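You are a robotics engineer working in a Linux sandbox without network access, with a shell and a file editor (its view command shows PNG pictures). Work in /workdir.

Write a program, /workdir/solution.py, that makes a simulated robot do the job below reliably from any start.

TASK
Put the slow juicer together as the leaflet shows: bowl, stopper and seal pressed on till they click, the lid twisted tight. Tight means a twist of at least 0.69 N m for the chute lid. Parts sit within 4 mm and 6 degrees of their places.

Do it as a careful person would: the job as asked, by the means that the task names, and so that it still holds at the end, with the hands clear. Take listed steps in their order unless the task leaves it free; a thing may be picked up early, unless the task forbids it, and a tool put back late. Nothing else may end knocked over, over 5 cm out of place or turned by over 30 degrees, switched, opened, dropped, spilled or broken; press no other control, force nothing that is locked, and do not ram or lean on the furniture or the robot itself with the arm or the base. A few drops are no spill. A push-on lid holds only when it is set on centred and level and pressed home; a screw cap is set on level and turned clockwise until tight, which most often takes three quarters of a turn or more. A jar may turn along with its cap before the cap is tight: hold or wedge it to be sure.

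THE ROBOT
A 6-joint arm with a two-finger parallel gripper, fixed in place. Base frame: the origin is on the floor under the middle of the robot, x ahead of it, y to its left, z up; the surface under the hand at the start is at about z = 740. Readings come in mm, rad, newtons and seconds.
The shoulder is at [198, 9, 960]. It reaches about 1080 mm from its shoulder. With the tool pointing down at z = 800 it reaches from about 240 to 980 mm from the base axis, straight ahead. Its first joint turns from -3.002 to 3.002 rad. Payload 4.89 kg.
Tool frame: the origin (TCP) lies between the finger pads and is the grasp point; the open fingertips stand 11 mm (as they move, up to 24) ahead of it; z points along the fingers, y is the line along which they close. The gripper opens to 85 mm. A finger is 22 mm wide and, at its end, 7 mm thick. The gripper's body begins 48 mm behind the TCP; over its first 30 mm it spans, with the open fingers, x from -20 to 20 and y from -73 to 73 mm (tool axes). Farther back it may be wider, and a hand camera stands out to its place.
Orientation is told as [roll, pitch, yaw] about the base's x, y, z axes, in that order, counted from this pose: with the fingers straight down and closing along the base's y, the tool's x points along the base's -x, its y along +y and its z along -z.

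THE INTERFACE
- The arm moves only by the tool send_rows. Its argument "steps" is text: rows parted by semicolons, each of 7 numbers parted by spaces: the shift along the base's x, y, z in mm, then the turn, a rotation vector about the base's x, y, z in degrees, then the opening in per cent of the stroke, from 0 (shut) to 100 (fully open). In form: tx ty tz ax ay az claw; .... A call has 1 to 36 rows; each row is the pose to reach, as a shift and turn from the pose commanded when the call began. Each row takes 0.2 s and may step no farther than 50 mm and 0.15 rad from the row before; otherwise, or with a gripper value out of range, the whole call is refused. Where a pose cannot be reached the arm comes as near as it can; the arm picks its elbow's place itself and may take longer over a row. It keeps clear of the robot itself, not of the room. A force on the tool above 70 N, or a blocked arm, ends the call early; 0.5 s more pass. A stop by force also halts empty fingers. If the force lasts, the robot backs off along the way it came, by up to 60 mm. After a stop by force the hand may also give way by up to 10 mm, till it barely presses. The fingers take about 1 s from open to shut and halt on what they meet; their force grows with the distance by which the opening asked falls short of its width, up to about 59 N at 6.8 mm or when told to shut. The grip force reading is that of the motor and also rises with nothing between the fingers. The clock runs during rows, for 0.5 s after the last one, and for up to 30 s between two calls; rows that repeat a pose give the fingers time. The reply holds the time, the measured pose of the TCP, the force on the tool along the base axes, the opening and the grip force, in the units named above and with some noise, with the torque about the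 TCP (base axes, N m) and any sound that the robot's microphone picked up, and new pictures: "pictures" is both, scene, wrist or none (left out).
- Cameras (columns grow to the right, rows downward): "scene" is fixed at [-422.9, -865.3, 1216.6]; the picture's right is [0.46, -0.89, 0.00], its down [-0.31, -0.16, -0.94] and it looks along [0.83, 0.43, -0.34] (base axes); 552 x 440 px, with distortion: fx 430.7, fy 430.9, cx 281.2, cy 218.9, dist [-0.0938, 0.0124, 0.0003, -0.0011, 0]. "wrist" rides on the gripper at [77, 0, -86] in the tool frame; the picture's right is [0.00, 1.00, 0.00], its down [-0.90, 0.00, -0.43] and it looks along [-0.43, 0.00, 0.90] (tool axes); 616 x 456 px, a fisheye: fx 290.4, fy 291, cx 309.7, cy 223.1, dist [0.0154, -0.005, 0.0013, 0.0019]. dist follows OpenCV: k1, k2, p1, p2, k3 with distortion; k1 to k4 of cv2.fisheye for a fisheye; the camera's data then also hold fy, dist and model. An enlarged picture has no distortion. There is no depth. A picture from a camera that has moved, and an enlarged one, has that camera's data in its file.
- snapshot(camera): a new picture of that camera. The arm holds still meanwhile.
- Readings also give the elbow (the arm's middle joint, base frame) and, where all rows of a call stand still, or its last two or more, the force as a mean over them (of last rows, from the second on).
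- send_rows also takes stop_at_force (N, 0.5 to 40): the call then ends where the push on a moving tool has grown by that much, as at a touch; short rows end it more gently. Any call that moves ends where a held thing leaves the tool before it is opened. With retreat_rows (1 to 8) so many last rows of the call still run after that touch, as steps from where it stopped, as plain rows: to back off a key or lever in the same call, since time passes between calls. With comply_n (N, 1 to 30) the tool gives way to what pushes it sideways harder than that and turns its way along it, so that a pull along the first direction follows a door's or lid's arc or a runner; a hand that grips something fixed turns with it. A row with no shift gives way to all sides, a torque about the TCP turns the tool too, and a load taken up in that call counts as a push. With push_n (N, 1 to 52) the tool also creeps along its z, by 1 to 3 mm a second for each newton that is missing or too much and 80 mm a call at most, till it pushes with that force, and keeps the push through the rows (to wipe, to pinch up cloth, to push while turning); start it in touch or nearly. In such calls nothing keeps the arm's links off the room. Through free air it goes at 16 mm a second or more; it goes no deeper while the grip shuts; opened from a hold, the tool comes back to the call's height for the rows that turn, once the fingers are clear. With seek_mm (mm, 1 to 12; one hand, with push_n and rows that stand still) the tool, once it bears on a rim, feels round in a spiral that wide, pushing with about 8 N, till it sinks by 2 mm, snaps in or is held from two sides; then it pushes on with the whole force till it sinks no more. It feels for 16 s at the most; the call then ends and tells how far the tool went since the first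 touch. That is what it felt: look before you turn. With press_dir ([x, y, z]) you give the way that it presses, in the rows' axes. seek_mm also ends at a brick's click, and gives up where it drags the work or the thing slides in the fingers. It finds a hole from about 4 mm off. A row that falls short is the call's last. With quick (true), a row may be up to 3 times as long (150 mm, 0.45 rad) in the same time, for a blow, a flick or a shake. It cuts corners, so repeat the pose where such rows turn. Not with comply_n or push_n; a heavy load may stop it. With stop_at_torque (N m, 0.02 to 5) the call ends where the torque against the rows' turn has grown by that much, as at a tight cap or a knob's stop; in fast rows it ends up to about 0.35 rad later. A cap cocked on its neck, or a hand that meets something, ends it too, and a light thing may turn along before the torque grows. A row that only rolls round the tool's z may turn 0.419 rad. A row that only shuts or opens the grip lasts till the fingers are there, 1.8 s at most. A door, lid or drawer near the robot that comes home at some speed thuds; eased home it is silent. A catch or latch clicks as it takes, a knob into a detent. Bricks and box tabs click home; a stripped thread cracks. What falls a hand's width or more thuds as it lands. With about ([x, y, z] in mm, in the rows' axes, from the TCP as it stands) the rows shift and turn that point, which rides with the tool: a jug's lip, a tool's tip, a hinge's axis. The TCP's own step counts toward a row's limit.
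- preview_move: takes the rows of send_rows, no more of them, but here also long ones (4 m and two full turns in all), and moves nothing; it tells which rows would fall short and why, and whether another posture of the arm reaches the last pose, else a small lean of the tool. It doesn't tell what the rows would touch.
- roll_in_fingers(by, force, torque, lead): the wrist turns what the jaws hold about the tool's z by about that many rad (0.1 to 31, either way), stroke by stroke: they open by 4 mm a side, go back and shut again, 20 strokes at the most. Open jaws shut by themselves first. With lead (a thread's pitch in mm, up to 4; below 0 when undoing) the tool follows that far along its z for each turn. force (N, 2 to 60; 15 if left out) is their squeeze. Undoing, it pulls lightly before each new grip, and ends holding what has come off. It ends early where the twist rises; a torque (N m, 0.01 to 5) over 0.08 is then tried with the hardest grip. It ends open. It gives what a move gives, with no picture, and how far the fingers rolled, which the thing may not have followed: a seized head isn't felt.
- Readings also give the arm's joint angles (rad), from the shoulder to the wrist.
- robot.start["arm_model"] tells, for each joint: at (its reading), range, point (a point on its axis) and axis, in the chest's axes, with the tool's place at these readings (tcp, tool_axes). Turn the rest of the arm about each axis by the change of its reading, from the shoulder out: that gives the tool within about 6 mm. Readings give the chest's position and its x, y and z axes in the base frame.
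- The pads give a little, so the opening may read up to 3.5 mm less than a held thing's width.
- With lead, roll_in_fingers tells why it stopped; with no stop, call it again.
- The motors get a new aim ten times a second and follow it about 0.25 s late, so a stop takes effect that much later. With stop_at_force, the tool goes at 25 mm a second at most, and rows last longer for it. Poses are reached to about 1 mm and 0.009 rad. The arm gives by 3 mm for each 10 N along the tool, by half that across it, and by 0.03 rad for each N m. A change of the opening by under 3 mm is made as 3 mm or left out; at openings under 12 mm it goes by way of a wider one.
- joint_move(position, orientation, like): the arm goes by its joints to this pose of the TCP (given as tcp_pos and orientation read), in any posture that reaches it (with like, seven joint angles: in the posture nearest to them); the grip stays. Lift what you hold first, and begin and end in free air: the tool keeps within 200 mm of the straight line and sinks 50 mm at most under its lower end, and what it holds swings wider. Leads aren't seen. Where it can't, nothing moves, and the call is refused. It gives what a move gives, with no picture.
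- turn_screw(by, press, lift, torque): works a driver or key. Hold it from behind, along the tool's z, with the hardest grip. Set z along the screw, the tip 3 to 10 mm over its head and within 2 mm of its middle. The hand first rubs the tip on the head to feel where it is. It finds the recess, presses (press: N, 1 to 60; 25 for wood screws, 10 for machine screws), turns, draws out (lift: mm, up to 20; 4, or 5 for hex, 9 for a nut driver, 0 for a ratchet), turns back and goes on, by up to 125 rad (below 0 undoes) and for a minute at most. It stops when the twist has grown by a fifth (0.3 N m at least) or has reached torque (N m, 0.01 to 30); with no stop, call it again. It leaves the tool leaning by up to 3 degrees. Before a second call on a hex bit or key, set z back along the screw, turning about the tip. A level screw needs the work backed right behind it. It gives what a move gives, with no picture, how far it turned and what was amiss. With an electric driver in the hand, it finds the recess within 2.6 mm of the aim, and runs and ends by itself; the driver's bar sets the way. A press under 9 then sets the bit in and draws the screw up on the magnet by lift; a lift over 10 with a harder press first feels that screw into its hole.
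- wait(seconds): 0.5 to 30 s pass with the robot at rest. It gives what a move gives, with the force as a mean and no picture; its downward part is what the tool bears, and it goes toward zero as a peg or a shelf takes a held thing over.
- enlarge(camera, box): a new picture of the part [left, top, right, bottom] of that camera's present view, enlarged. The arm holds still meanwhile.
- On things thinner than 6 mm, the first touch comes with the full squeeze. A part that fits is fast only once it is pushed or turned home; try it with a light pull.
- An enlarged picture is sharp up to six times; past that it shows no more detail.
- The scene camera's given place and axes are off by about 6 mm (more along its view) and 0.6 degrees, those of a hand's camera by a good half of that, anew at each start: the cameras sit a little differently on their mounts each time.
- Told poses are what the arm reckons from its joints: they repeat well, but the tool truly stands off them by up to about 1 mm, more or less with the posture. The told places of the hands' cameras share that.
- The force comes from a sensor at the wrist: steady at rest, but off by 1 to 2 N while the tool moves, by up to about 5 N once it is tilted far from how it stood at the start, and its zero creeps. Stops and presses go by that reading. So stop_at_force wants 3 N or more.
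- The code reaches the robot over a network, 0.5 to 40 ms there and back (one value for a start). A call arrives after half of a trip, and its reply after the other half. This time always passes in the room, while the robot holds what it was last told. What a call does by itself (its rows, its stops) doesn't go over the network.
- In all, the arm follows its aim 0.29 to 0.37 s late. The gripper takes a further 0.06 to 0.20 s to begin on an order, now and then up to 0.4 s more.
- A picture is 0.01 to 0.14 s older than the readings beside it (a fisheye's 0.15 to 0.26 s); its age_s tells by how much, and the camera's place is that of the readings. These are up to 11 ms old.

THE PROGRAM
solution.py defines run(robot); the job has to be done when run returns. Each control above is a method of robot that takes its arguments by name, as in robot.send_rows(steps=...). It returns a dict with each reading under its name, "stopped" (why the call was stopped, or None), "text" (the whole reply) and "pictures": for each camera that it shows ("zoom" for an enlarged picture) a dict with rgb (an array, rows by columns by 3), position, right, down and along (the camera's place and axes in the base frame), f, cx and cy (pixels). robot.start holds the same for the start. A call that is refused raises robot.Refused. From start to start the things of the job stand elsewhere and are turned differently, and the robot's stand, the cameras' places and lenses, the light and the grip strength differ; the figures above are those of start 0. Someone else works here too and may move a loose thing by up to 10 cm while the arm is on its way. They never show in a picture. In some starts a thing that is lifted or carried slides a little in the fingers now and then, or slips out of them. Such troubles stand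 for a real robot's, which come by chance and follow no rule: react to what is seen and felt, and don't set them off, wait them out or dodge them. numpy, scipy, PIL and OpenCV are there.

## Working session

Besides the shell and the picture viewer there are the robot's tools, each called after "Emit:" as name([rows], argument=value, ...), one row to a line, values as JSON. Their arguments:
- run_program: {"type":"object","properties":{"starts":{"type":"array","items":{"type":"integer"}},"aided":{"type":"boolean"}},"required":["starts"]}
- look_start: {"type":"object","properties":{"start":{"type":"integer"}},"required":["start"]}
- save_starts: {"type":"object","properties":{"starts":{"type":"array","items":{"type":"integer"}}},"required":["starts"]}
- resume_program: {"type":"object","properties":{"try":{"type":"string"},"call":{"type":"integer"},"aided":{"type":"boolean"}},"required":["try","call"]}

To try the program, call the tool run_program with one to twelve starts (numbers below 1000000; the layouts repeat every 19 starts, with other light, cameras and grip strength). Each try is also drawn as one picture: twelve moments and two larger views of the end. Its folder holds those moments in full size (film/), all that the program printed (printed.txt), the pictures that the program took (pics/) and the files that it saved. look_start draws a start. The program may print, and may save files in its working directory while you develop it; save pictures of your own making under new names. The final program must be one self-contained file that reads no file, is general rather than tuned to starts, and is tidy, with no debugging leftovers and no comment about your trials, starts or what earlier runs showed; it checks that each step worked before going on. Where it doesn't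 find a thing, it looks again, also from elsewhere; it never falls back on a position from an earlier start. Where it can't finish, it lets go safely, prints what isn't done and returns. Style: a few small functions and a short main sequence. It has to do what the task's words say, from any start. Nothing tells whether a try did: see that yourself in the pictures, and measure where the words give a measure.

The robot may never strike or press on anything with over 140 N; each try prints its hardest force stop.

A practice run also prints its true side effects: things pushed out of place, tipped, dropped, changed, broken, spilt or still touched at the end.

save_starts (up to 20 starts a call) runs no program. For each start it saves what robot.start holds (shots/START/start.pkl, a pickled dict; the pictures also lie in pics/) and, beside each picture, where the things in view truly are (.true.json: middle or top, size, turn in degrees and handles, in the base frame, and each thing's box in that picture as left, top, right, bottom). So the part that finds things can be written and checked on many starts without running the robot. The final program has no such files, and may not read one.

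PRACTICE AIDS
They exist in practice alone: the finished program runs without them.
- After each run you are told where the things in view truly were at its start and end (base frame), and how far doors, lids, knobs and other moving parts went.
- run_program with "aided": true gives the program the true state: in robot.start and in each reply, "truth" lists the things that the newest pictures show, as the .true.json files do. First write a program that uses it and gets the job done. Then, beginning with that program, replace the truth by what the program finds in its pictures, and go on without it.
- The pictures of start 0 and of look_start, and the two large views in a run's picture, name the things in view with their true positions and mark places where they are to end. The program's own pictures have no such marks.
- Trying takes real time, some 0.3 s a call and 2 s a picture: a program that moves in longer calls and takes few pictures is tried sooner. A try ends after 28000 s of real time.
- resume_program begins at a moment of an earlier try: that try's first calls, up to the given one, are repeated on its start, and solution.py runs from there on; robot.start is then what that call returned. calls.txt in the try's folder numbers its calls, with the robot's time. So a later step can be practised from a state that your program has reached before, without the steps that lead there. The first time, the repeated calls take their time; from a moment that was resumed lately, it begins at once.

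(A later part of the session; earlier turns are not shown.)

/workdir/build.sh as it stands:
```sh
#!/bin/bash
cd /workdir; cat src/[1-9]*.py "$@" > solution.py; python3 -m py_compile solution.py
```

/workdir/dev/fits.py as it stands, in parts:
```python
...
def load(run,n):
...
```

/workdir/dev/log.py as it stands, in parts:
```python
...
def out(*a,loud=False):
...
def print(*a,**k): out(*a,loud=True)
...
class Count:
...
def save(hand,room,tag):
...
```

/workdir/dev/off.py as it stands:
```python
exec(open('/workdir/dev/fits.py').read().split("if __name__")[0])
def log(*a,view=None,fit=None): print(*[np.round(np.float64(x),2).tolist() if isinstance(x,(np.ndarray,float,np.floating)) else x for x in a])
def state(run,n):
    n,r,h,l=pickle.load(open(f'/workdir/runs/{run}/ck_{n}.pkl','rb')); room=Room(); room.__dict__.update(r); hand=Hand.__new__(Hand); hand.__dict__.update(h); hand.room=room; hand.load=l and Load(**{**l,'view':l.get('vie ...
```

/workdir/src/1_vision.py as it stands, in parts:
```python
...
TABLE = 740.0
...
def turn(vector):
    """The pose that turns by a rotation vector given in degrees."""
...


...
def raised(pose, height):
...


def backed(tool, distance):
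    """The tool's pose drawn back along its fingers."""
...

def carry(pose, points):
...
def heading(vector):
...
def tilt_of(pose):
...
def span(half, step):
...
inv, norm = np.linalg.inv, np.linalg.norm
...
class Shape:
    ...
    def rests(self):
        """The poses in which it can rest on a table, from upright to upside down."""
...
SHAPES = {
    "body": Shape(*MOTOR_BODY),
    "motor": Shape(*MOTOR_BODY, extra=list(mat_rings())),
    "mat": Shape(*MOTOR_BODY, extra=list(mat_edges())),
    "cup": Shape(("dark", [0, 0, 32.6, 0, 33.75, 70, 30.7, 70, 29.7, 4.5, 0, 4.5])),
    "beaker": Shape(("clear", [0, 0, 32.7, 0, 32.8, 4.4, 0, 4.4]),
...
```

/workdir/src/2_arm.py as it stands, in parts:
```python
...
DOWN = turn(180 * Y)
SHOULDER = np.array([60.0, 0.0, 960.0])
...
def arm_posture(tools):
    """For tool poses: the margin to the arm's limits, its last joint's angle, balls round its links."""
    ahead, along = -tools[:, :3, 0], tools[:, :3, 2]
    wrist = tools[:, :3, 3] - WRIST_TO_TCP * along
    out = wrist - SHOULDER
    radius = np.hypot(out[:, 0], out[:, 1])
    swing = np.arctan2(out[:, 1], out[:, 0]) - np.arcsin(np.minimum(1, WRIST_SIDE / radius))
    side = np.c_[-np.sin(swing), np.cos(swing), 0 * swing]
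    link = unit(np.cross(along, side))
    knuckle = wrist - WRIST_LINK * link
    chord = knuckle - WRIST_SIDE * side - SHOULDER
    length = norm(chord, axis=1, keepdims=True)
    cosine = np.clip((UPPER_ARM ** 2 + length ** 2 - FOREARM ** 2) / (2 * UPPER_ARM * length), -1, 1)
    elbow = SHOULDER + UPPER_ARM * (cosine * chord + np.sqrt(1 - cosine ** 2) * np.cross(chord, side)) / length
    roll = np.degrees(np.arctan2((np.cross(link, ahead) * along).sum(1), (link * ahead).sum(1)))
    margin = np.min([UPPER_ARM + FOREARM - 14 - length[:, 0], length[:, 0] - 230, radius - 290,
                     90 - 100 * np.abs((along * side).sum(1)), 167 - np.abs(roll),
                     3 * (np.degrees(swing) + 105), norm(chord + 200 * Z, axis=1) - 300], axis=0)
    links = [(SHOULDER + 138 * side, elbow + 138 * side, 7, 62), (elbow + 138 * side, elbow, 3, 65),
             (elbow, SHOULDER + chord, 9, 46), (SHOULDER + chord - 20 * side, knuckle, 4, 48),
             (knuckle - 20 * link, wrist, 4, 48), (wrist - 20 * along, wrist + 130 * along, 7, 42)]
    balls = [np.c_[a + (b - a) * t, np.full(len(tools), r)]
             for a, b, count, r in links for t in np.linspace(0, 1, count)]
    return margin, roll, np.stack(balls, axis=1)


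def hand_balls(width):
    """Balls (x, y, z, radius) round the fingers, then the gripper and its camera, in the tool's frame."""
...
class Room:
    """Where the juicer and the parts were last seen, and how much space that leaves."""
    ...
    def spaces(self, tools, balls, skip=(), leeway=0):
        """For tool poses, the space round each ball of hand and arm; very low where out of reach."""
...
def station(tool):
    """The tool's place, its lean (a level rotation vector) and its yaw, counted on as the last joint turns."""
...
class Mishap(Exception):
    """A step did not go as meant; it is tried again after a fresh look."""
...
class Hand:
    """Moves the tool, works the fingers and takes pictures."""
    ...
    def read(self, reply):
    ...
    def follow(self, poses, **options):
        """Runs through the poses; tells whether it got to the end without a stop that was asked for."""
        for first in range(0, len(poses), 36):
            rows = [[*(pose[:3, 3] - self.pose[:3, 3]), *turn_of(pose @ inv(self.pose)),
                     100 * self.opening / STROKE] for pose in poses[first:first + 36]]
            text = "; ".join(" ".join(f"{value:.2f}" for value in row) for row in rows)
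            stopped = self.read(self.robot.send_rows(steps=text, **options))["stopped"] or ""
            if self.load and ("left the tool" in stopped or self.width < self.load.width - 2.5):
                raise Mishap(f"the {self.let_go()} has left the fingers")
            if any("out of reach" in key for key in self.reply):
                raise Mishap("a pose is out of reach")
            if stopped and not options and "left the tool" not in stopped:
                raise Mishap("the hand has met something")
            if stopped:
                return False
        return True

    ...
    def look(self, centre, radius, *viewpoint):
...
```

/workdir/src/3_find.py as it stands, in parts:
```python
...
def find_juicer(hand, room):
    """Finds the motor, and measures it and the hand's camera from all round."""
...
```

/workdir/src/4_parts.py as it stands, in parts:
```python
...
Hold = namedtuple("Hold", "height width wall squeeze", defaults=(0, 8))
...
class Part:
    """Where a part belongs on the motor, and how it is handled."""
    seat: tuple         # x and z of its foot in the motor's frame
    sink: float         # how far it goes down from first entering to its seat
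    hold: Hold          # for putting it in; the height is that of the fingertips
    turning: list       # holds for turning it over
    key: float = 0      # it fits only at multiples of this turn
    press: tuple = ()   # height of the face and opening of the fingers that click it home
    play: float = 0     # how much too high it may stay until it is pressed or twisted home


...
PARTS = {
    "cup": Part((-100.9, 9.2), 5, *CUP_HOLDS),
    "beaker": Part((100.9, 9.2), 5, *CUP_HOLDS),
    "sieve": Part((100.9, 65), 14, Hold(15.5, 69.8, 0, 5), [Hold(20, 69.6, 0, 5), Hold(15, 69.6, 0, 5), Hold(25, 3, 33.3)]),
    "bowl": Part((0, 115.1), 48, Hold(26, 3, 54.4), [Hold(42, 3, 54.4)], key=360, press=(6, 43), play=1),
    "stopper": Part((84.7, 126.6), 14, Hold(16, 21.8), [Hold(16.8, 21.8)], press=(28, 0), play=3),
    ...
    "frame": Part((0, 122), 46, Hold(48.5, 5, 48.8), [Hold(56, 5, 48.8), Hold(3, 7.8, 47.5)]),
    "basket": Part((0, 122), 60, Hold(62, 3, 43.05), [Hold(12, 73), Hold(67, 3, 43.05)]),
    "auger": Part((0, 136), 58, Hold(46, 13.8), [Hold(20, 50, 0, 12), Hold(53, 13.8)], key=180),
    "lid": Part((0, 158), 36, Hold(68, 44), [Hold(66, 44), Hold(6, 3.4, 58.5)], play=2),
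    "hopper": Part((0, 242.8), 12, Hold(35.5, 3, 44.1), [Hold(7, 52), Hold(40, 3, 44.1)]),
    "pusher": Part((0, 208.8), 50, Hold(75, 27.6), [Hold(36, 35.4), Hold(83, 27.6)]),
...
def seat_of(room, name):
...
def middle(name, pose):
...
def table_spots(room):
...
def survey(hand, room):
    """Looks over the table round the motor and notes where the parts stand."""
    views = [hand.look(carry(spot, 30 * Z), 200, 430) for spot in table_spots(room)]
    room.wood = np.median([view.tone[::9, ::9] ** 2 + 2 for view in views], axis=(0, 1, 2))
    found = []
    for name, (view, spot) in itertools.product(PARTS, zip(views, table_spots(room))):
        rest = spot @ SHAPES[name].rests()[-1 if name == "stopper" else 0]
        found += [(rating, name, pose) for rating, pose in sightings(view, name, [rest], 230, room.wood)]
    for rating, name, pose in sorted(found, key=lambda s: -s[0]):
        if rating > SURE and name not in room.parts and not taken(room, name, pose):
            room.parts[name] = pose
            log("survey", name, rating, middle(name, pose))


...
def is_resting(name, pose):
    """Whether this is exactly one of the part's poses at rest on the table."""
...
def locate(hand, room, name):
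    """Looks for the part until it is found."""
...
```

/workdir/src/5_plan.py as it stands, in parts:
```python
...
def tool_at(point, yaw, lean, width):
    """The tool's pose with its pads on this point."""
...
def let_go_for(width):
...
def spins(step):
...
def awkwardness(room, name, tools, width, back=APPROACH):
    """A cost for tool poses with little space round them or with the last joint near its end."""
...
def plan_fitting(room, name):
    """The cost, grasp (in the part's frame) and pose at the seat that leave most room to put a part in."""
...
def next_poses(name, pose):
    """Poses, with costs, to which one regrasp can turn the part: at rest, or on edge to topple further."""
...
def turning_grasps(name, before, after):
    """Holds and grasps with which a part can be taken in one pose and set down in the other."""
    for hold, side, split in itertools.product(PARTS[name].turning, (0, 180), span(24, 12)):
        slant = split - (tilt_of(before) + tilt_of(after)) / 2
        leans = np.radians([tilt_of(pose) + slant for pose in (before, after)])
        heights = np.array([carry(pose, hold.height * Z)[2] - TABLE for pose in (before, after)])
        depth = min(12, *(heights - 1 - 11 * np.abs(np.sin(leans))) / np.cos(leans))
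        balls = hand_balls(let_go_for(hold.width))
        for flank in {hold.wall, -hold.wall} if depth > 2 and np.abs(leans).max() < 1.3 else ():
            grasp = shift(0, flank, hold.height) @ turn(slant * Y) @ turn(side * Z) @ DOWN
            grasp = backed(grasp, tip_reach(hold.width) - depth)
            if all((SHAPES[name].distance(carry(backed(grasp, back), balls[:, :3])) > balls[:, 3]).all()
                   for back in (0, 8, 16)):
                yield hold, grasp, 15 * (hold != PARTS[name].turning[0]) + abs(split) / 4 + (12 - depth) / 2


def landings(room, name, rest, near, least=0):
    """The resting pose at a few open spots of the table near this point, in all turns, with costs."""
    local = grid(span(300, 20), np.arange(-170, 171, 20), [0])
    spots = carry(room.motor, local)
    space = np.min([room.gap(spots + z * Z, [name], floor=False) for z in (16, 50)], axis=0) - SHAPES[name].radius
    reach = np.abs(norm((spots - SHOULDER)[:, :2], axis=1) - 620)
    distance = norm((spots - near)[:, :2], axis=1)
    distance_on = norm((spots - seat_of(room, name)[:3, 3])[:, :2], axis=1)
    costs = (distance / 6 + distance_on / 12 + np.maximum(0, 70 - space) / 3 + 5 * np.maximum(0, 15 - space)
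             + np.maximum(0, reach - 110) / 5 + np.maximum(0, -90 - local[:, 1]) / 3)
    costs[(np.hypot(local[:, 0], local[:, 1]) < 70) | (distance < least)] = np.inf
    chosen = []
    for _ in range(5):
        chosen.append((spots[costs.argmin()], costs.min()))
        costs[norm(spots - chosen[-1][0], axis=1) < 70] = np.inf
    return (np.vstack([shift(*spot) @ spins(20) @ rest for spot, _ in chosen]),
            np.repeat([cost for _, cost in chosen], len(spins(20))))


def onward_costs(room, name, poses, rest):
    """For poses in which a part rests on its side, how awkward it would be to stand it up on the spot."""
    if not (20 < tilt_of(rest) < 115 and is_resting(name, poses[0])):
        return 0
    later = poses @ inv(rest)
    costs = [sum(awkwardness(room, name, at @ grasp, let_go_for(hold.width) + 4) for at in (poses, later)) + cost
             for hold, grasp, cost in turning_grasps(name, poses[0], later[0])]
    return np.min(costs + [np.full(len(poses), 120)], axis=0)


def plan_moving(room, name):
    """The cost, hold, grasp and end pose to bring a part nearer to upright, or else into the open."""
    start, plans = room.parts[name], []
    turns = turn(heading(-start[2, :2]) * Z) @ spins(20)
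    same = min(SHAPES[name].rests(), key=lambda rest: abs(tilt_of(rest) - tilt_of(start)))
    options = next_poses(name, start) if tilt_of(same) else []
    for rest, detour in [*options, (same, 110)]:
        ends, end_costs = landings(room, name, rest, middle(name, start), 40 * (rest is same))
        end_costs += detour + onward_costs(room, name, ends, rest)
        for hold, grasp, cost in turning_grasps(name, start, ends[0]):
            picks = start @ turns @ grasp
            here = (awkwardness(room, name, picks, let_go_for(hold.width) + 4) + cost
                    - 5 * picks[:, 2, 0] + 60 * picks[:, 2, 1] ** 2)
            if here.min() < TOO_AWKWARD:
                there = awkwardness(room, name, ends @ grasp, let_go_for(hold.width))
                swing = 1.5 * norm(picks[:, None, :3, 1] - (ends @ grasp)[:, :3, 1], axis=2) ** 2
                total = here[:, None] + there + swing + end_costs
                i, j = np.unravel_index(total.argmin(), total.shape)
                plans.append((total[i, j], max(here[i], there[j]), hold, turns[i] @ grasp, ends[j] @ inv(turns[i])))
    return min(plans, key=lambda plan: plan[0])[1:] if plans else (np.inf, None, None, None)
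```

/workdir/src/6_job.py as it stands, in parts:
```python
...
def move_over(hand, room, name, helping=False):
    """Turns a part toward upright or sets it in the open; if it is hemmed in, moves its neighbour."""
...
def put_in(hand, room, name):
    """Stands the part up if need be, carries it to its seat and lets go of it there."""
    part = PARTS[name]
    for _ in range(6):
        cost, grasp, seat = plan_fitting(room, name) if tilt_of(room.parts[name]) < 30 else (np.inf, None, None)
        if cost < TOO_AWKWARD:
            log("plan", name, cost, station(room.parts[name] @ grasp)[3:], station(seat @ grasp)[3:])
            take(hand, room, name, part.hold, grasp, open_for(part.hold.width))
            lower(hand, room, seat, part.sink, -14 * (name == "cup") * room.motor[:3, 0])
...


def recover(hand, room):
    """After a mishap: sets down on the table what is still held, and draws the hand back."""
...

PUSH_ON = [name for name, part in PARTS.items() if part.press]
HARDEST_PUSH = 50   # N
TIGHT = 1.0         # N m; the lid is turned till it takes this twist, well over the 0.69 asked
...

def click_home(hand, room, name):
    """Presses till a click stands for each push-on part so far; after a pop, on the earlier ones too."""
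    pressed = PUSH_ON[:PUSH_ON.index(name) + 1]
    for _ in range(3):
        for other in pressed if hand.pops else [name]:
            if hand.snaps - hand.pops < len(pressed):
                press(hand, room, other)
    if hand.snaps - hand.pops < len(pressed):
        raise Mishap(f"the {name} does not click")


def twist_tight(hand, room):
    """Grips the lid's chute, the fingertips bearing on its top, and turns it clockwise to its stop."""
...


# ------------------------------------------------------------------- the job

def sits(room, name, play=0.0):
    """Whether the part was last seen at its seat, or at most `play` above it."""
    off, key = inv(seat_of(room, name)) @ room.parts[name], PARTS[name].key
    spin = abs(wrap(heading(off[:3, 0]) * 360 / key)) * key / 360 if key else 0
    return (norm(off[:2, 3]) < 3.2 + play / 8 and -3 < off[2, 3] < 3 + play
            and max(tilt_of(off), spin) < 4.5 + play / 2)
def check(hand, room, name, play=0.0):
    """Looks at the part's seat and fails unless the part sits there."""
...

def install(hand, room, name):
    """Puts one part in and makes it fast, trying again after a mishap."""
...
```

```bash
cd /workdir; python - <<'E'
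import re
def sub(f,a,b):
    s=open(f).read(); assert s.count(a)==1,(f,a,s.count(a)); open(f,'w').write(s.replace(a,b))
sub('src/2_arm.py','''             (elbow, SHOULDER + chord, 9, 46), (SHOULDER + chord - 20 * side, knuckle, 4, 48),
             (knuckle - 20 * link, wrist, 4, 48), (wrist - 20 * along, wrist + 130 * along, 7, 42)]''',
'''             (elbow, SHOULDER + chord, 11, 54), (SHOULDER + chord - 36 * side, knuckle, 5, 52),
             (knuckle - 30 * link, wrist, 4, 50), (wrist - 30 * along, wrist + 130 * along, 7, 42)]''')
sub('src/2_arm.py','''            if any("out of reach" in key for key in self.reply):
                raise Mishap("a pose is out of reach")
''','''            for note in self.reply:
                if "out of reach" in note or "leant on" in note:
                    raise Mishap(note)
''')
sub('src/5_plan.py','''def onward_costs(room, name, poses, rest):
    """For poses in which a part rests on its side, how awkward it would be to stand it up on the spot."""
    if not (20 < tilt_of(rest) < 115 and is_resting(name, poses[0])):
        return 0
    later = poses @ inv(rest)
    costs = [sum(awkwardness(room, name, at @ grasp, let_go_for(hold.width) + 4) for at in (poses, later)) + cost
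             for hold, grasp, cost in turning_grasps(name, poses[0], later[0])]
    return np.min(costs + [np.full(len(poses), 120)], axis=0)
''','''def onward_costs(room, name, poses):
    """For poses in which a part may be set down, how awkward it is to take it from there and turn it on."""
    if tilt_of(poses[0]) < 20 or not is_resting(name, poses[0]):
        return 0
    costs = [awkwardness(room, name, poses @ grasp, let_go_for(hold.width) + 4) + cost
             for rest, _ in next_poses(name, poses[0])
             for hold, grasp, cost in turning_grasps(name, poses[0], raised(rest, TABLE))]
    return np.min(costs + [np.full(len(poses), 80)], axis=0)
''')
sub('src/5_plan.py','onward_costs(room, name, ends, rest)','onward_costs(room, name, ends)')
sub('src/5_plan.py','span(24, 12)):','span(48, 12)):')
E
./build.sh; for f in runs/*/ck_2[0-9].pkl runs/*/ck_3[0-9].pkl; do echo $f; done | sed 's/runs.//; s/.ck.*//' | sort -u | awk -F_start '{l[$2%19]=$0} END{for(k in l) print k,l[k]}' | sort -n
```

```text
0 054_start38
1 054_start39
2 048_start2
3 048_start3
5 054_start43
6 048_start6
7 050_start7
8 050_start8
9 054_start47
10 054_start48
11 054_start49
13 054_start51
14 054_start52
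16 054_start54
17 054_start55
```

```bash
cd /workdir; ls shots; python - <<'E'
import json,glob,numpy as np
for d in sorted(glob.glob('/workdir/shots/*'),key=lambda s:int(s.split('/')[-1])):
    T={}
    for f in glob.glob(d+'/pics/*.true.json')+glob.glob(d+'/*.true.json'):
        j=json.load(open(f))
        j=j if isinstance(j,list) else j.get('things',j)
        for t in j:
            T[t['name']]=t.get('middle') or t.get('top')
    print(d.split('/')[-1],{k:int(np.hypot(v[0]-60,v[1])) for k,v in T.items() if k in('chute lid','juicer motor','hopper','juicer bowl','pusher')})
E
```

```text
0
1
10
11
12
13
14
15
16
17
18
2
3
4
5
6
7
8
9
0 {}
1 {}Traceback (most recent call last):
  File "<stdin>", line 9, in <module>
TypeError: 'NoneType' object is not subscriptable
```

```bash
cd /workdir; cat > dev/t10.py <<'E'
exec(open('/workdir/dev/off.py').read())
for run in sys.argv[1:]:
    n=min(int(f.split('_')[-1][:-4]) for f in glob.glob(f'/workdir/runs/{run}/ck_*.pkl')); hand,room=state(run,n); out=[]
    for name in PARTS:
        if name not in room.parts: out.append(name+'?'); continue
        r=int(norm((room.parts[name][:3,3]-SHOULDER)[:2]))
        if name=='bowl':
            c,h,g,e=plan_moving(room,'lid'); out.append(f'[lid move {c:.0f}'+(f' {station(room.parts["lid"]@g)[3:].round()} to {carry(inv(room.motor),e[:3,3])[:2].round()}]' if h else ']'))
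        if name=='stopper':
            for k in range(2):
                c,h,g,e=plan_moving(room,name); room.parts[name]=e; out.append(f'turn{c:.0f}/{tilt_of(e):.0f}')
        c,g,seat=plan_fitting(room,name); room.parts[name]=seat
        if c>15 or name=='lid': out.append(f'{name} {r} c{c:.0f}')
    print(run,int(norm((room.motor[:3,3]-SHOULDER)[:2])),*out)
E
python dev/t10.py 054_start38 054_start39 048_start2 048_start3 054_start43 048_start6 050_start7 050_start8 054_start47 054_start48 054_start49 054_start51 054_start52 054_start54 054_start55
```

```text
054_start38 609 [lid move 0 [  0.   0. -35.] to [-220.  170.]] turn18/90 turn10/0 seal 465 c24 lid 812 c0
054_start39 647 [lid move 8 [-14. -20. -35.] to [-260.  170.]] turn14/90 turn8/90 stopper 535 c43 seal 464 c24 lid 963 c13
048_start2 701 [lid move 8 [-14. -20. -35.] to [-200.  150.]] turn14/90 turn106/0 seal 529 c24 lid 982 c19 pusher 880 c16
048_start3 730 [lid move 9 [  28.  -23. -130.] to [-160.  150.]] turn13/90 turn10/0 seal 522 c24 lid 1007 c19
054_start43 697 [lid move 17 [-21. -29. -36.] to [-200.  170.]] turn13/90 turn9/90 stopper 676 c497 seal 595 c39 lid 1034 c39 pusher 849 c16
048_start6 701 [lid move 4 [ -7. -10. -35.] to [-220.  170.]] turn22/90 turn20/0 seal 582 c24 lid 907 c6
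050_start7 702 [lid move 8 [-14. -20. -35.] to [-200.  170.]] turn15/90 turn30/0 seal 556 c24 lid 969 c13 pusher 827 c17
050_start8 602 [lid move 8 [-14. -19. -36.] to [-220. -110.]] turn26/90 turn7/0 seal 494 c24 lid 963 c13
054_start47 560 [lid move 1 [  0.  -0. -97.] to [-200.  170.]] turn14/90 turn22/0 seal 370 c24 lid 877 c1
054_start48 597 [lid move 0 [  0.   0. -34.] to [-300.  -90.]] turn15/90 turn6/0 stopper 439 c16 seal 454 c23 lid 882 c0
054_start49 602 [lid move 4 [ -7. -10. -35.] to [-160.  150.]] turn15/90 turn24/90 stopper 479 c948 seal 583 c24 lid 950 c13
054_start51 747 [lid move inf] turn15/90 turn6/0 seal 602 c24 lid 1046 c201 hopper 894 c24
054_start52 651 [lid move 8 [-14. -19. -36.] to [-220.  170.]] turn14/90 turn6/0 seal 525 c24 lid 970 c13
054_start54 747 [lid move inf] turn15/90 turn28/0 seal 564 c24 lid 1056 c232 hopper 886 c33
054_start55 601 [lid move 0 [  0.   0. -35.] to [-180.  150.]] turn13/90 turn9/90 stopper 507 c85 seal 777 c24 lid 827 c0 pusher 742 c16
```

```bash
cd /workdir; cat > dev/t11.py <<'E'
exec(open('/workdir/dev/off.py').read())
np.set_printoptions(precision=0,suppress=True,linewidth=170)
def show(room,name):
    start=room.parts[name]; turns = turn(heading(-start[2, :2]) * Z) @ spins(20)
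    same = min(SHAPES[name].rests(), key=lambda rest: abs(tilt_of(rest) - tilt_of(start)))
    print(name,'at',carry(inv(room.motor),middle(name,start)),round(tilt_of(start)))
    for rest,detour in [*(next_poses(name,start) if tilt_of(same) else []),(same,110)]:
        ends,ec=landings(room,name,rest,middle(name,start)); on=onward_costs(room,name,ends)
        print(' rest',round(tilt_of(rest)),detour,carry(inv(room.motor),ends[::18,:3,3])[:,:2].round().tolist(),ec[::18],np.reshape(on,(5,-1)).min(1) if np.ndim(on) else on)
        for hold,grasp,cost in turning_grasps(name,start,ends[0]):
            picks=start@turns@grasp; here=awkwardness(room,name,picks,let_go_for(hold.width)+4); there=awkwardness(room,name,ends@grasp,let_go_for(hold.width))
            print('   ',hold.height,round(cost),here.min().round(),there.reshape(5,-1).min(1),(there+on).reshape(5,-1).min(1))
def first(run): return state(run,min(int(f.split('_')[-1][:-4]) for f in glob.glob(f'/workdir/runs/{run}/ck_*.pkl')))
def seat(room,*names):
    for n in names: room.parts[n]=seat_of(room,n)
if __name__=='__main__':
    hand,room=first('054_start39'); seat(room,'cup','beaker','sieve','bowl')
    show(room,'stopper'); room.parts['stopper']=plan_moving(room,'stopper')[3]; show(room,'stopper')
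    hand,room=first('054_start54'); seat(room,'cup','beaker','sieve'); show(room,'lid')
E
python dev/t11.py | cut -c1-220
```

```text
stopper at [  -3. -113.   14.] 180
 rest 90 30 [[10.0, -120.0], [90.0, -100.0], [-70.0, -100.0], [150.0, -140.0], [210.0, -100.0]] [29. 39. 46. 53. 55.] [11. 11. 12. 10. 11.]
    16.8 4 7.0 [15. 14. 14. 14. 13.] [55. 94. 94. 28. 34.]
    16.8 4 14.0 [ 7.  8. 12.  6.  8.] [53. 88. 92. 22. 40.]
 rest 180 110 [[-0.0, -110.0], [80.0, -90.0], [-80.0, -90.0], [140.0, -130.0], [200.0, -90.0]] [29. 39. 46. 53. 55.] [11. 12. 15. 10. 12.]
    16.8 16 22.0 [22. 21. 21. 21. 21.] [ 72. 101. 101. 101. 101.]
    16.8 13 4.0 [5. 5. 5. 5. 5.] [73. 85. 85. 28. 85.]
    16.8 9 5.0 [5. 5. 6. 5. 5.] [85. 85. 86. 19. 45.]
    16.8 5 6.0 [9. 5. 5. 5. 5.] [89. 85. 85. 17. 35.]
    16.8 1 22.0 [22. 23. 61.  6.  6.] [ 82. 103. 141.  17.  35.]
    16.8 5 17.0 [17. 37. 72.  5.  6.] [ 37.  62. 103.  17.  33.]
    16.8 9 8.0 [ 9. 14. 14.  5. 10.] [23. 26. 30. 16. 23.]
    16.8 13 7.0 [7. 7. 8. 6. 8.] [19. 20. 24. 16. 20.]
    16.8 16 9.0 [ 8.  8. 13.  6.  8.] [19. 20. 28. 16. 21.]
    16.8 16 9.0 [ 8.  8. 13.  6.  8.] [70. 88. 93. 82. 88.]
    16.8 13 7.0 [7. 7. 8. 6. 8.] [71. 87. 88. 23. 76.]
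    16.8 9 8.0 [ 9. 14. 14.  5. 10.] [89. 94. 94. 18. 31.]
    16.8 5 17.0 [17. 37. 72.  5.  6.] [ 97. 117. 152.  18.  23.]
    16.8 1 22.0 [22. 23. 61.  6.  6.] [33. 73. 89. 18. 23.]
    16.8 5 6.0 [9. 5. 5. 5. 5.] [21. 18. 21. 18. 22.]
    16.8 9 5.0 [5. 5. 6. 5. 5.] [18. 18. 21. 18. 21.]
    16.8 13 4.0 [5. 5. 5. 5. 5.] [18. 18. 22. 18. 18.]
    16.8 16 22.0 [22. 21. 21. 21. 21.] [33. 33. 36. 33. 33.]
stopper at [ 140. -130.   11.] 90
 rest 0 0 [[140.0, -130.0], [200.0, -90.0], [80.0, -90.0], [180.0, -10.0], [0.0, -90.0]] [29. 34. 37. 44. 52.] 0
    16.8 9 6.0 [523. 520. 523. 679. 525.] [523. 520. 523. 679. 525.]
    16.8 7 17.0 [194. 192. 194. 192. 193.] [194. 192. 194. 192. 193.]
    16.8 4 185.0 [ 3.  2.  4. 87.  3.] [ 3.  2.  4. 87.  3.]
    16.8 9 33.0 [151. 335. 152. 464. 154.] [151. 335. 152. 464. 154.]
    16.8 7 272.0 [  5.  20.   7. 130.   8.] [  5.  20.   7. 130.   8.]
    16.8 4 154.0 [ 1.  3.  2. 98.  3.] [ 1.  3.  2. 98.  3.]
 rest 90 110 [[150.0, -140.0], [210.0, -100.0], [90.0, -100.0], [190.0, -20.0], [10.0, -100.0]] [29. 34. 37. 44. 52.] [10. 11. 11. 17. 11.]
    16.8 17 21.0 [21. 21. 21. 92. 21.] [ 35.  41. 101. 119. 101.]
    16.8 13 5.0 [  5.   5.   5. 128.   5.] [ 20.  26.  85. 201.  85.]
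    16.8 9 5.0 [ 5.  5.  5. 14. 13.] [18. 26. 85. 94. 93.]
    16.8 5 6.0 [ 5.  5.  6. 10. 96.] [ 17.  26.  86.  90. 176.]
    16.8 1 6.0 [  6.   6.  43.  19. 206.] [ 18.  26. 123.  58. 219.]
    16.8 5 5.0 [  5.   6.  35.  16. 113.] [ 17.  24.  47.  36. 129.]
    16.8 9 6.0 [ 6.  8. 11. 12. 23.] [16. 21. 23. 30. 40.]
    16.8 13 29.0 [ 6.  8.  7. 19. 13.] [16. 20. 20. 46. 25.]
    16.8 17 223.0 [  6.   8.   8. 138.  12.] [ 17.  20.  20. 218.  24.]
    16.8 17 13.0 [  6.   8.   8. 152.  13.] [ 22.  42.  88. 232.  93.]
    16.8 13 12.0 [ 6.  8.  8. 22. 17.] [ 22.  36.  88. 100.  97.]
    16.8 9 12.0 [ 5.  8. 16. 12. 69.] [ 16.  24.  96.  92. 149.]
    16.8 5 13.0 [  5.   6.  47.  11. 109.] [ 17.  18. 118.  91. 189.]
    16.8 1 15.0 [  6.   6.  20.  20. 179.] [ 17.  17.  32.  48. 192.]
    16.8 5 16.0 [ 5.  5.  5.  8. 43.] [17. 17. 17. 26. 59.]
    16.8 9 90.0 [ 5.  5.  5. 17.  7.] [16. 16. 16. 34. 19.]
    16.8 13 256.0 [  5.   5.   5. 135.   5.] [ 16.  17.  16. 175.  16.]
    16.8 17 389.0 [21. 21. 21. 46. 22.] [ 33.  32.  34. 125.  35.]
lid at [-273.  278.   48.] 0
 rest 0 0 [[-220.0, -10.0], [-220.0, -90.0], [-300.0, 170.0], [-160.0, -150.0], [-260.0, -150.0]] [100. 100. 104. 125. 134.] 0
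    66 12 279.0 [0. 0. 5. 0. 0.] [0. 0. 5. 0. 0.]
    66 9 52080.0 [0. 0. 0. 0. 0.] [0. 0. 0. 0. 0.]
    66 6 52080.0 [0. 0. 0. 0. 0.] [0. 0. 0. 0. 0.]
    66 3 52080.0 [    0.     0. 52080.     0.     0.] [    0.     0. 52080.     0.     0.]
    66 0 52080.0 [    0.     0. 52080.     0.     0.] [    0.     0. 52080.     0.     0.]
    66 3 52080.0 [    0.     0. 52080.     0.     0.] [    0.     0. 52080.     0.     0.]
    66 6 52080.0 [0. 0. 3. 0. 0.] [0. 0. 3. 0. 0.]
    66 9 52080.0 [1. 0. 3. 0. 0.] [1. 0. 3. 0. 0.]
    66 12 362.0 [11.  3.  2.  0.  0.] [11.  3.  2.  0.  0.]
    66 12 363.0 [11.  3.  2.  0.  0.] [11.  3.  2.  0.  0.]
    66 9 52080.0 [1. 0. 3. 0. 0.] [1. 0. 3. 0. 0.]
    66 6 52080.0 [0. 0. 3. 0. 0.] [0. 0. 3. 0. 0.]
    66 3 52080.0 [    0.     0. 52080.     0.     0.] [    0.     0. 52080.     0.     0.]
    66 0 52080.0 [    0.     0. 52080.     0.     0.] [    0.     0. 52080.     0.     0.]
    66 3 52080.0 [    0.     0. 52080.     0.     0.] [    0.     0. 52080.     0.     0.]
    66 6 52080.0 [0. 0. 0. 0. 0.] [0. 0. 0. 0. 0.]
    66 9 52080.0 [0. 0. 0. 0. 0.] [0. 0. 0. 0. 0.]
    66 12 279.0 [0. 0. 5. 0. 0.] [0. 0. 5. 0. 0.]
 rest 0 110 [[-220.0, -10.0], [-220.0, -90.0], [-300.0, 170.0], [-160.0, -150.0], [-260.0, -150.0]] [100. 100. 104. 125. 134.] 0
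    66 12 279.0 [0. 0. 5. 0. 0.] [0. 0. 5. 0. 0.]
    66 9 52080.0 [0. 0. 0. 0. 0.] [0. 0. 0. 0. 0.]
    66 6 52080.0 [0. 0. 0. 0. 0.] [0. 0. 0. 0. 0.]
    66 3 52080.0 [    0.     0. 52080.     0.     0.] [    0.     0. 52080.     0.     0.]
    66 0 52080.0 [    0.     0. 52080.     0.     0.] [    0.     0. 52080.     0.     0.]
    66 3 52080.0 [    0.     0. 52080.     0.     0.] [    0.     0. 52080.     0.     0.]
    66 6 52080.0 [0. 0. 3. 0. 0.] [0. 0. 3. 0. 0.]
    66 9 52080.0 [1. 0. 3. 0. 0.] [1. 0. 3. 0. 0.]
    66 12 362.0 [11.  3.  2.  0.  0.] [11.  3.  2.  0.  0.]
    66 12 363.0 [11.  3.  2.  0.  0.] [11.  3.  2.  0.  0.]
    66 9 52080.0 [1. 0. 3. 0. 0.] [1. 0. 3. 0. 0.]
    66 6 52080.0 [0. 0. 3. 0. 0.] [0. 0. 3. 0. 0.]
    66 3 52080.0 [    0.     0. 52080.     0.     0.] [    0.     0. 52080.     0.     0.]
    66 0 52080.0 [    0.     0. 52080.     0.     0.] [    0.     0. 52080.     0.     0.]
    66 3 52080.0 [    0.     0. 52080.     0.     0.] [    0.     0. 52080.     0.     0.]
    66 6 52080.0 [0. 0. 0. 0. 0.] [0. 0. 0. 0. 0.]
    66 9 52080.0 [0. 0. 0. 0. 0.] [0. 0. 0. 0. 0.]
    66 12 279.0 [0. 0. 5. 0. 0.] [0. 0. 5. 0. 0.]
```

```bash
cd /workdir; cat > dev/t10.py <<'E'
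exec(open('/workdir/dev/t11.py').read().split("if __name__=='__main__'")[0])
hand,room=first('054_start54')
for stage in (('cup','beaker','sieve'),('bowl','stopper','seal','frame','basket','auger')):
  seat(room,*stage); print(stage)
  for h in (68,78,86):
    row=[]
    for lean in (28,32,36,40,44,48,52):
        g=np.array([turn(s*Z)@tool_at([0,0,h],0,l,44) for s in range(0,360,5) for l in (-lean,)])
        t=room.parts['lid']@g; c=awkwardness(room,'lid',t,70); i=c.argmin()
        sp=room.spaces(t[i:i+1],hand_balls(70),['lid'])[0]; sp2=room.spaces(backed(t[i:i+1],70),hand_balls(70),['lid'])[0]
        row.append(f'{lean}:{min(c[i],999):.0f}(b{sp[24:].argmin()+24} {sp[24:].min():.0f},b{sp2[24:].argmin()+24} {sp2[24:].min():.0f},m{arm_posture(t[i:i+1])[0][0]:.0f})')
    print(h,*row)
print(len(hand_balls(70)))
E
python dev/t10.py | cut -c1-320
```

```text
('cup', 'beaker', 'sieve')
68 28:999(b24 -1000,b24 -1000,m-35) 32:999(b24 -1000,b31 74,m-22) 36:999(b24 -1000,b31 75,m-11) 40:0(b57 22,b58 52,m0) 44:15(b58 7,b57 55,m1) 48:84(b58 -1,b58 37,m1) 52:60(b58 1,b58 15,m5)
78 28:999(b24 -1000,b24 -1000,m-35) 32:999(b24 -1000,b31 74,m-22) 36:999(b24 -1000,b31 75,m-11) 40:0(b57 32,b58 61,m1) 44:7(b57 16,b31 58,m1) 48:72(b58 0,b57 45,m2) 52:60(b58 1,b58 25,m6)
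86 28:999(b24 -1000,b24 -1000,m-36) 32:999(b24 -1000,b31 74,m-23) 36:999(b24 -1000,b31 75,m-11) 40:0(b58 39,b58 69,m1) 44:0(b57 22,b58 55,m8) 48:14(b58 8,b31 48,m2) 52:60(b58 1,b58 33,m7)
('bowl', 'stopper', 'seal', 'frame', 'basket', 'auger')
68 28:999(b24 -1000,b24 -1000,m-35) 32:999(b24 -1000,b58 54,m-22) 36:999(b24 -1000,b58 34,m-11) 40:260(b58 -16,b58 10,m0) 44:15(b58 7,b58 19,m1) 48:84(b58 -1,b58 28,m1) 52:209(b58 -12,b58 11,m5)
78 28:999(b24 -1000,b24 -1000,m-35) 32:999(b24 -1000,b58 64,m-22) 36:999(b24 -1000,b58 43,m-11) 40:201(b58 -12,b58 20,m1) 44:11(b58 11,b58 25,m1) 48:72(b58 0,b58 33,m2) 52:143(b58 -6,b58 20,m6)
86 28:999(b24 -1000,b24 -1000,m-36) 32:999(b24 -1000,b58 71,m-23) 36:999(b24 -1000,b58 51,m-11) 40:155(b58 -8,b58 28,m1) 44:9(b58 13,b58 31,m1) 48:14(b58 8,b58 36,m2) 52:81(b58 -1,b58 27,m7)
37
```

```bash
cd /workdir; cat > dev/sub.py <<'E'
def sub(f,a,b):
    f='/workdir/src/'+f; s=open(f).read(); assert s.count(a)==1,(f,a,s.count(a)); open(f,'w').write(s.replace(a,b))
def between(f,a,b,new):
    f='/workdir/src/'+f; s=open(f).read(); assert s.count(a)==1,(f,a,s.count(a)); i=s.index(a); j=s.index(b,i+1) if b else len(s); open(f,'w').write(s[:i]+new+s[j:])
E
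python - <<'E'
exec(open('/workdir/dev/sub.py').read())
between('5_plan.py','def onward_costs','def plan_moving','''def onward_costs(room, name, poses, rest):
    """For poses in which a part may be set down, how awkward it is to take it from there and turn it on."""
    costs = [np.full(len(poses), 80)]
    if tilt_of(rest) < 20 or not is_resting(name, poses[0]):
        return 0
    for then, _ in next_poses(name, rest):
        later = poses @ inv(rest) @ then
        for hold, grasp, cost in turning_grasps(name, poses[0], later[0]):
            here, there = (awkwardness(room, name, at @ grasp, let_go_for(hold.width) + 4) for at in (poses, later))
            costs.append(cost + here + there.min())
    return np.min(costs, axis=0)


''')
sub('5_plan.py','onward_costs(room, name, ends)','onward_costs(room, name, ends, rest)')
sub('5_plan.py','span(48, 12)):','span(45, 9)):')
sub('5_plan.py','turns = turn(heading(-start[2, :2]) * Z) @ spins(20)','turns = turn(heading(-start[2, :2]) * Z) @ spins(10)')
sub('4_parts.py','[Hold(66, 44), Hold(6, 3.4, 58.5)]','[Hold(66, 44), Hold(85, 44), Hold(6, 3.4, 58.5)]')
E
./build.sh; cat > dev/t10.py <<'E'
exec(open('/workdir/dev/t11.py').read().split("if __name__=='__main__'")[0])
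for run in sys.argv[1:]:
    hand,room=first(run); out=[]; t=time.time()
    for name in PARTS:
        if name not in room.parts: out.append(name+'?'); continue
        r=int(norm((room.parts[name][:3,3]-SHOULDER)[:2]))
        if name=='bowl' and norm((room.parts['lid'][:3,3]-SHOULDER)[:2])>1000:
            c,h,g,e=plan_moving(room,'lid'); out.append(f'[lid move {c:.0f}'+(f' {h.height} {station(room.parts["lid"]@g)[3:].round()} to {carry(inv(room.motor),e[:3,3])[:2].round()}]' if h else ']')); room.parts['lid']=e
        if name=='stopper':
            for k in range(2):
                c,h,g,e=plan_moving(room,name); room.parts[name]=e; out.append(f'turn{c:.0f}/{tilt_of(e):.0f}')
        c,g,seat=plan_fitting(room,name); room.parts[name]=seat
        if c>15 or name=='lid': out.append(f'{name} {r} c{c:.0f}')
    print(run,*out,round(time.time()-t))
E
python dev/t10.py 054_start38 054_start39 048_start2 048_start3 054_start43 048_start6 050_start7 050_start8 054_start47 054_start48 054_start49 054_start51 054_start52 054_start54 054_start55
```

```text
054_start38 turn9/90 turn10/0 seal 465 c24 lid 812 c0 16
054_start39 turn15/90 turn6/0 seal 464 c24 lid 963 c13 16
048_start2 turn9/90 turn14/0 seal 529 c24 lid 982 c19 pusher 880 c16 16
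048_start3 [lid move 9 66 [  5. -27.  10.] to [-160.  150.]] turn11/90 turn10/0 seal 522 c24 lid 889 c0 18
054_start43 [lid move 12 66 [-26. -25. -46.] to [-200.  170.]] turn18/90 turn26/90 stopper 676 c513 seal 595 c39 lid 896 c7 pusher 849 c16 18
048_start6 turn10/90 turn20/0 seal 582 c24 lid 907 c6 18
050_start7 turn10/90 turn6/0 seal 556 c24 lid 969 c13 pusher 827 c17 18
050_start8 turn17/90 turn7/0 seal 494 c24 lid 963 c13 19
054_start47 turn14/90 turn22/0 seal 370 c24 lid 877 c1 18
054_start48 turn10/90 turn6/0 stopper 439 c16 seal 454 c23 lid 882 c0 20
054_start49 turn11/90 turn19/90 stopper 479 c1035 seal 583 c24 lid 950 c13 18
054_start51 [lid move 40 85 [-32. -31. -46.] to [-220.  170.]] turn10/90 turn6/0 seal 602 c24 lid 949 c13 hopper 894 c24 18
054_start52 turn10/90 turn6/0 seal 525 c24 lid 970 c13 18
054_start54 [lid move 40 85 [-27. -36. -37.] to [-220.  -10.]] turn18/90 turn8/0 seal 564 c24 lid 764 c0 hopper 886 c33 19
054_start55 turn17/90 turn6/0 seal 777 c24 lid 827 c0 pusher 742 c16 18
```

```bash
cd /workdir; cat > dev/t12.py <<'E'
exec(open('/workdir/dev/t11.py').read().split("if __name__=='__main__'")[0])
for run in sys.argv[1:]:
    hand,room=first(run); seat(room,'cup','beaker','sieve','bowl')
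    show(room,'stopper'); room.parts['stopper']=plan_moving(room,'stopper')[3]; show(room,'stopper'); print(station(room.parts['stopper']@DOWN), carry(inv(room.motor),room.parts['stopper'][:3,3]+room.parts['stopper'][:3,2]*28))
E
python dev/t12.py 054_start49 | awk '/^stopper/{p=1} /rest/{p=($3!=110)} p' | cut -c1-200; python dev/t12.py 054_start49 | tail -1
```

```text
stopper at [  10. -123.   14.] 180
stopper at [  10. -123.   14.] 180Traceback (most recent call last):
  File "/workdir/dev/t12.py", line 4, in <module>
    show(room,'stopper'); room.parts['stopper']=plan_moving(room,'stopper')[3]; show(room,'stopper'); print(station(room.parts['stopper']@DOWN), carry(inv(room.motor),room.parts['stopper'][:3,3]+room.parts['stopper'][:3,2]*28))
    ~~~~^^^^^^^^^^^^^^^^
  File "<string>", line 8, in show
TypeError: onward_costs() missing 1 required positional argument: 'rest'
Traceback (most recent call last):
  File "/workdir/dev/t12.py", line 4, in <module>
    show(room,'stopper'); room.parts['stopper']=plan_moving(room,'stopper')[3]; show(room,'stopper'); print(station(room.parts['stopper']@DOWN), carry(inv(room.motor),room.parts['stopper'][:3,3]+room.parts['stopper'][:3,2]*28))
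    ~~~~^^^^^^^^^^^^^^^^
  File "<string>", line 8, in show
TypeError: onward_costs() missing 1 required positional argument: 'rest'
```

```bash
cd /workdir; sed -i 's/onward_costs(room,name,ends)/onward_costs(room,name,ends,rest)/' dev/t11.py; python dev/t12.py 054_start49 > /tmp/o.txt; awk '/^stopper/{p=1} /rest/{p=($3!=110)} p' /tmp/o.txt| cut -c1-200; tail -1 /tmp/o.txt
```

```text
stopper at [  10. -123.   14.] 180
 rest 90 30 [[30.0, -100.0], [110.0, -100.0], [-50.0, -100.0], [190.0, -100.0], [190.0, -20.0]] [32. 41. 44. 56. 57.] [17. 17. 16. 16. 46.]
    16.8 4 11.0 [ 15.  15.  14.  14. 166.] [ 95.  95.  94.  94. 246.]
    16.8 7 11.0 [  5.   5.   3.   3. 209.] [ 85.  85.  83.  83. 261.]
    16.8 4 15.0 [12. 12. 10. 16. 20.] [ 92.  92.  90.  96. 100.]
    16.8 7 163.0 [13.  6.  6. 10. 27.] [ 93.  86.  86.  90. 107.]
stopper at [ 20. -90.  11.] 90
 rest 0 0 [[20.0, -90.0], [100.0, -90.0], [-60.0, -90.0], [180.0, -10.0], [180.0, -90.0]] [26. 38. 45. 53. 54.] 0
    16.8 9 465.0 [605. 603. 604. 603. 855.] [605. 603. 604. 603. 855.]
    16.8 8 499.0 [359. 359. 359. 367. 359.] [359. 359. 359. 367. 359.]
    16.8 6 573.0 [110. 110. 108. 253. 109.] [110. 110. 108. 253. 109.]
    16.8 4 742.0 [  4.   5.   3. 218.   3.] [  4.   5.   3. 218.   3.]
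    16.8 9 470.0 [263. 254. 267. 447. 390.] [263. 254. 267. 447. 390.]
    16.8 8 507.0 [ 19. 200.  21. 284. 123.] [ 19. 200.  21. 284. 123.]
    16.8 6 585.0 [  7.  12.   4. 120.  27.] [  7.  12.   4. 120.  27.]
    16.8 4 949.0 [ 3.  5.  3. 12.  7.] [ 3.  5.  3. 12.  7.]
[ 445. -319.  751.   -0.   90.  -10.] [ 10. -80.  11.]
```

```bash
cd /workdir; python - <<'E'
exec(open('/workdir/dev/sub.py').read())
sub('5_plan.py','np.maximum(0, 70 - space) / 3','np.maximum(0, 70 - space) / 1.5')
sub('5_plan.py','for _ in range(5):','for _ in range(6):')
E
sed -i 's/reshape(on,(5,-1))/reshape(on,(6,-1))/; s/reshape(5,-1)/reshape(6,-1)/g' dev/t11.py; ./build.sh; python dev/t10.py 054_start38 054_start39 048_start2 048_start3 054_start43 048_start6 050_start7 050_start8 054_start47 054_start48 054_start49 054_start51 054_start52 054_start54 054_start55 | cut -c1-150
```

```text
054_start38 turn9/90 turn6/0 seal 465 c24 lid 812 c0 18
054_start39 turn11/90 turn14/0 seal 464 c24 lid 963 c13 18
048_start2 turn9/90 turn6/0 seal 529 c24 lid 982 c19 pusher 880 c16 18
048_start3 [lid move 9 66 [  5. -27.  10.] to [-160.  150.]] turn11/90 turn10/0 seal 522 c24 lid 889 c0 21
054_start43 [lid move 12 66 [-26. -25. -46.] to [-200.  170.]] turn18/90 turn8/0 seal 595 c39 lid 896 c7 pusher 849 c16 20
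048_start6 turn10/90 turn10/0 seal 582 c24 lid 907 c6 18
050_start7 turn10/90 turn11/0 seal 556 c24 lid 969 c13 pusher 827 c17 17
050_start8 turn10/90 turn6/0 seal 494 c24 lid 963 c13 17
054_start47 turn21/90 turn14/0 seal 370 c24 lid 877 c1 17
054_start48 turn10/90 turn10/0 seal 454 c23 lid 882 c0 18
054_start49 turn11/90 turn6/0 seal 583 c24 lid 950 c13 17
054_start51 [lid move 40 85 [-32. -31. -46.] to [-240.  170.]] turn10/90 turn14/0 seal 602 c24 lid 954 c13 hopper 894 c24 18
054_start52 turn10/90 turn7/0 seal 525 c24 lid 970 c13 17
054_start54 [lid move 40 85 [-27. -36. -37.] to [-220.  -90.]] turn10/90 turn6/0 seal 564 c24 lid 687 c0 hopper 886 c33 18
054_start55 turn17/90 turn11/0 seal 777 c24 lid 827 c0 pusher 742 c16 19
```

```bash
cd /workdir; grep -h -o "\] -1[0-9.]* \[.*\]$" runs/05[0-4]*/log.txt | sed 's/.*\[/[/' | sort | uniq -c; python - <<'E'
exec(open('/workdir/dev/sub.py').read())
sub('4_parts.py','''[Hold(12, 73), Hold(67, 3, 43.05)]),''','''[Hold(12, 73), Hold(67, 3, 43.05)], press=(73, 79)),''')
sub('4_parts.py','''Hold(6, 3.4, 58.5)], play=2),''','''Hold(6, 3.4, 58.5)],
                press=(44, 60), play=2),''')
sub('4_parts.py','''[Hold(7, 52), Hold(40, 3, 44.1)]),''','''[Hold(7, 52), Hold(40, 3, 44.1)], press=(44, 81)),''')
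sub('4_parts.py','''# height of the face and opening of the fingers that click it home''','''# height of a face to press on, and the fingers' opening for it''')
sub('6_job.py','''PUSH_ON = [name for name, part in PARTS.items() if part.press]
''','''PUSH_ON = {"bowl", "stopper", "seal"}
''')
between('6_job.py','def click_home','def twist_tight','''def click_home(hand, room, name):
    """Presses till a click stands for each push-on part up to this one; a pop takes a click back."""
    due = len(PUSH_ON.intersection(list(PARTS)[:list(PARTS).index(name) + 1]))
    for _ in range(3):
        for face in ["bowl" if name == "stopper" else name, "stopper"][:due] if hand.pops else [name]:
            if hand.snaps - hand.pops < due:
                press(hand, room, face)
    if hand.snaps - hand.pops < due:
        raise Mishap("a click is missing")


''')
between('6_job.py','def install',None,'''def fetch(hand, room, name):
    """Brings a part nearer if the arm could not reach it over the juicer once that is built up."""
    if norm((room.parts[name][:3, 3] - SHOULDER)[:2]) > FAR:
        move_over(hand, room, name)


def install(hand, room, name):
    """Puts one part in and makes it fast."""
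    part = PARTS[name]
    if not sits(room, name, part.play):
        put_in(hand, room, name)
        check(hand, room, name, part.play)
    if part.press:
        click_home(hand, room, name)
    if name == "lid":
        twist_tight(hand, room)
    if part.play:
        check(hand, room, name)


def persist(step, hand, room, name):
    """Does a step with a part; after a mishap it looks for the part afresh and tries again."""
    for tries in range(10):
        if tries or name not in room.parts:
            locate(hand, room, name)
        try:
            return step(hand, room, name)
        except (Mishap, hand.robot.Refused) as mishap:
            print(f"{name}: {mishap}")
            save(hand, room, "mishap")
            recover(hand, room)
    raise Mishap(f"the {name} could not be put in")


def run(robot):
    room = Room()
    hand = Hand(robot, room)
    undone = list(PARTS)
    try:
        find_juicer(hand, room)
        survey(hand, room)
        save(hand, room, "survey")
        for name in PARTS:
            with suppress(Mishap):
                persist(fetch, hand, room, name)
        for name in PARTS:
            persist(install, hand, room, name)
            undone.remove(name)
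            save(hand, room, name)
        for name in LOOSE:
            undone = [name]
            locate(hand, room, name)
            persist(install, hand, room, name)
        print("The juicer is put together.")
    except (Mishap, robot.Refused) as mishap:
        print(f"Stopped, as {mishap}. Not done: {', '.join(undone)}.")
    recover(hand, room)
''')
sub('6_job.py','''# ------------------------------------------------------------------- the job

''','''# ------------------------------------------------------------------- the job

FAR = 1000          # from the shoulder; beyond this the forearm lies low
LOOSE = ("cup", "beaker", "sieve", "hopper", "pusher")      # looked at once more at the end


''')
sub('4_parts.py','''    views = [hand.look(carry(spot, 30 * Z), 200, 430) for spot in table_spots(room)]
    room.wood = np.median([view.tone[::9, ::9] ** 2 + 2 for view in views], axis=(0, 1, 2))
    found = []
    for name, (view, spot) in itertools.product(PARTS, zip(views, table_spots(room))):
''','''    views, found = [], []
    for spot in table_spots(room):
        with suppress(Mishap):
            views.append((hand.look(carry(spot, 30 * Z), 200, 430), spot))
    if not views:
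        raise Mishap("the table cannot be seen")
    room.wood = np.median([view.tone[::9, ::9] ** 2 + 2 for view, _ in views], axis=(0, 1, 2))
    for name, (view, spot) in itertools.product(PARTS, views):
''')
E
cat > dev/e3.py <<'E'
_run=run
def run(robot):
    try: _run(Count(robot))
    except Exception as e: print('CRASH',repr(e)); out(traceback.format_exc())
E
./build.sh dev/log.py dev/e3.py
```

```text
     26 []
```

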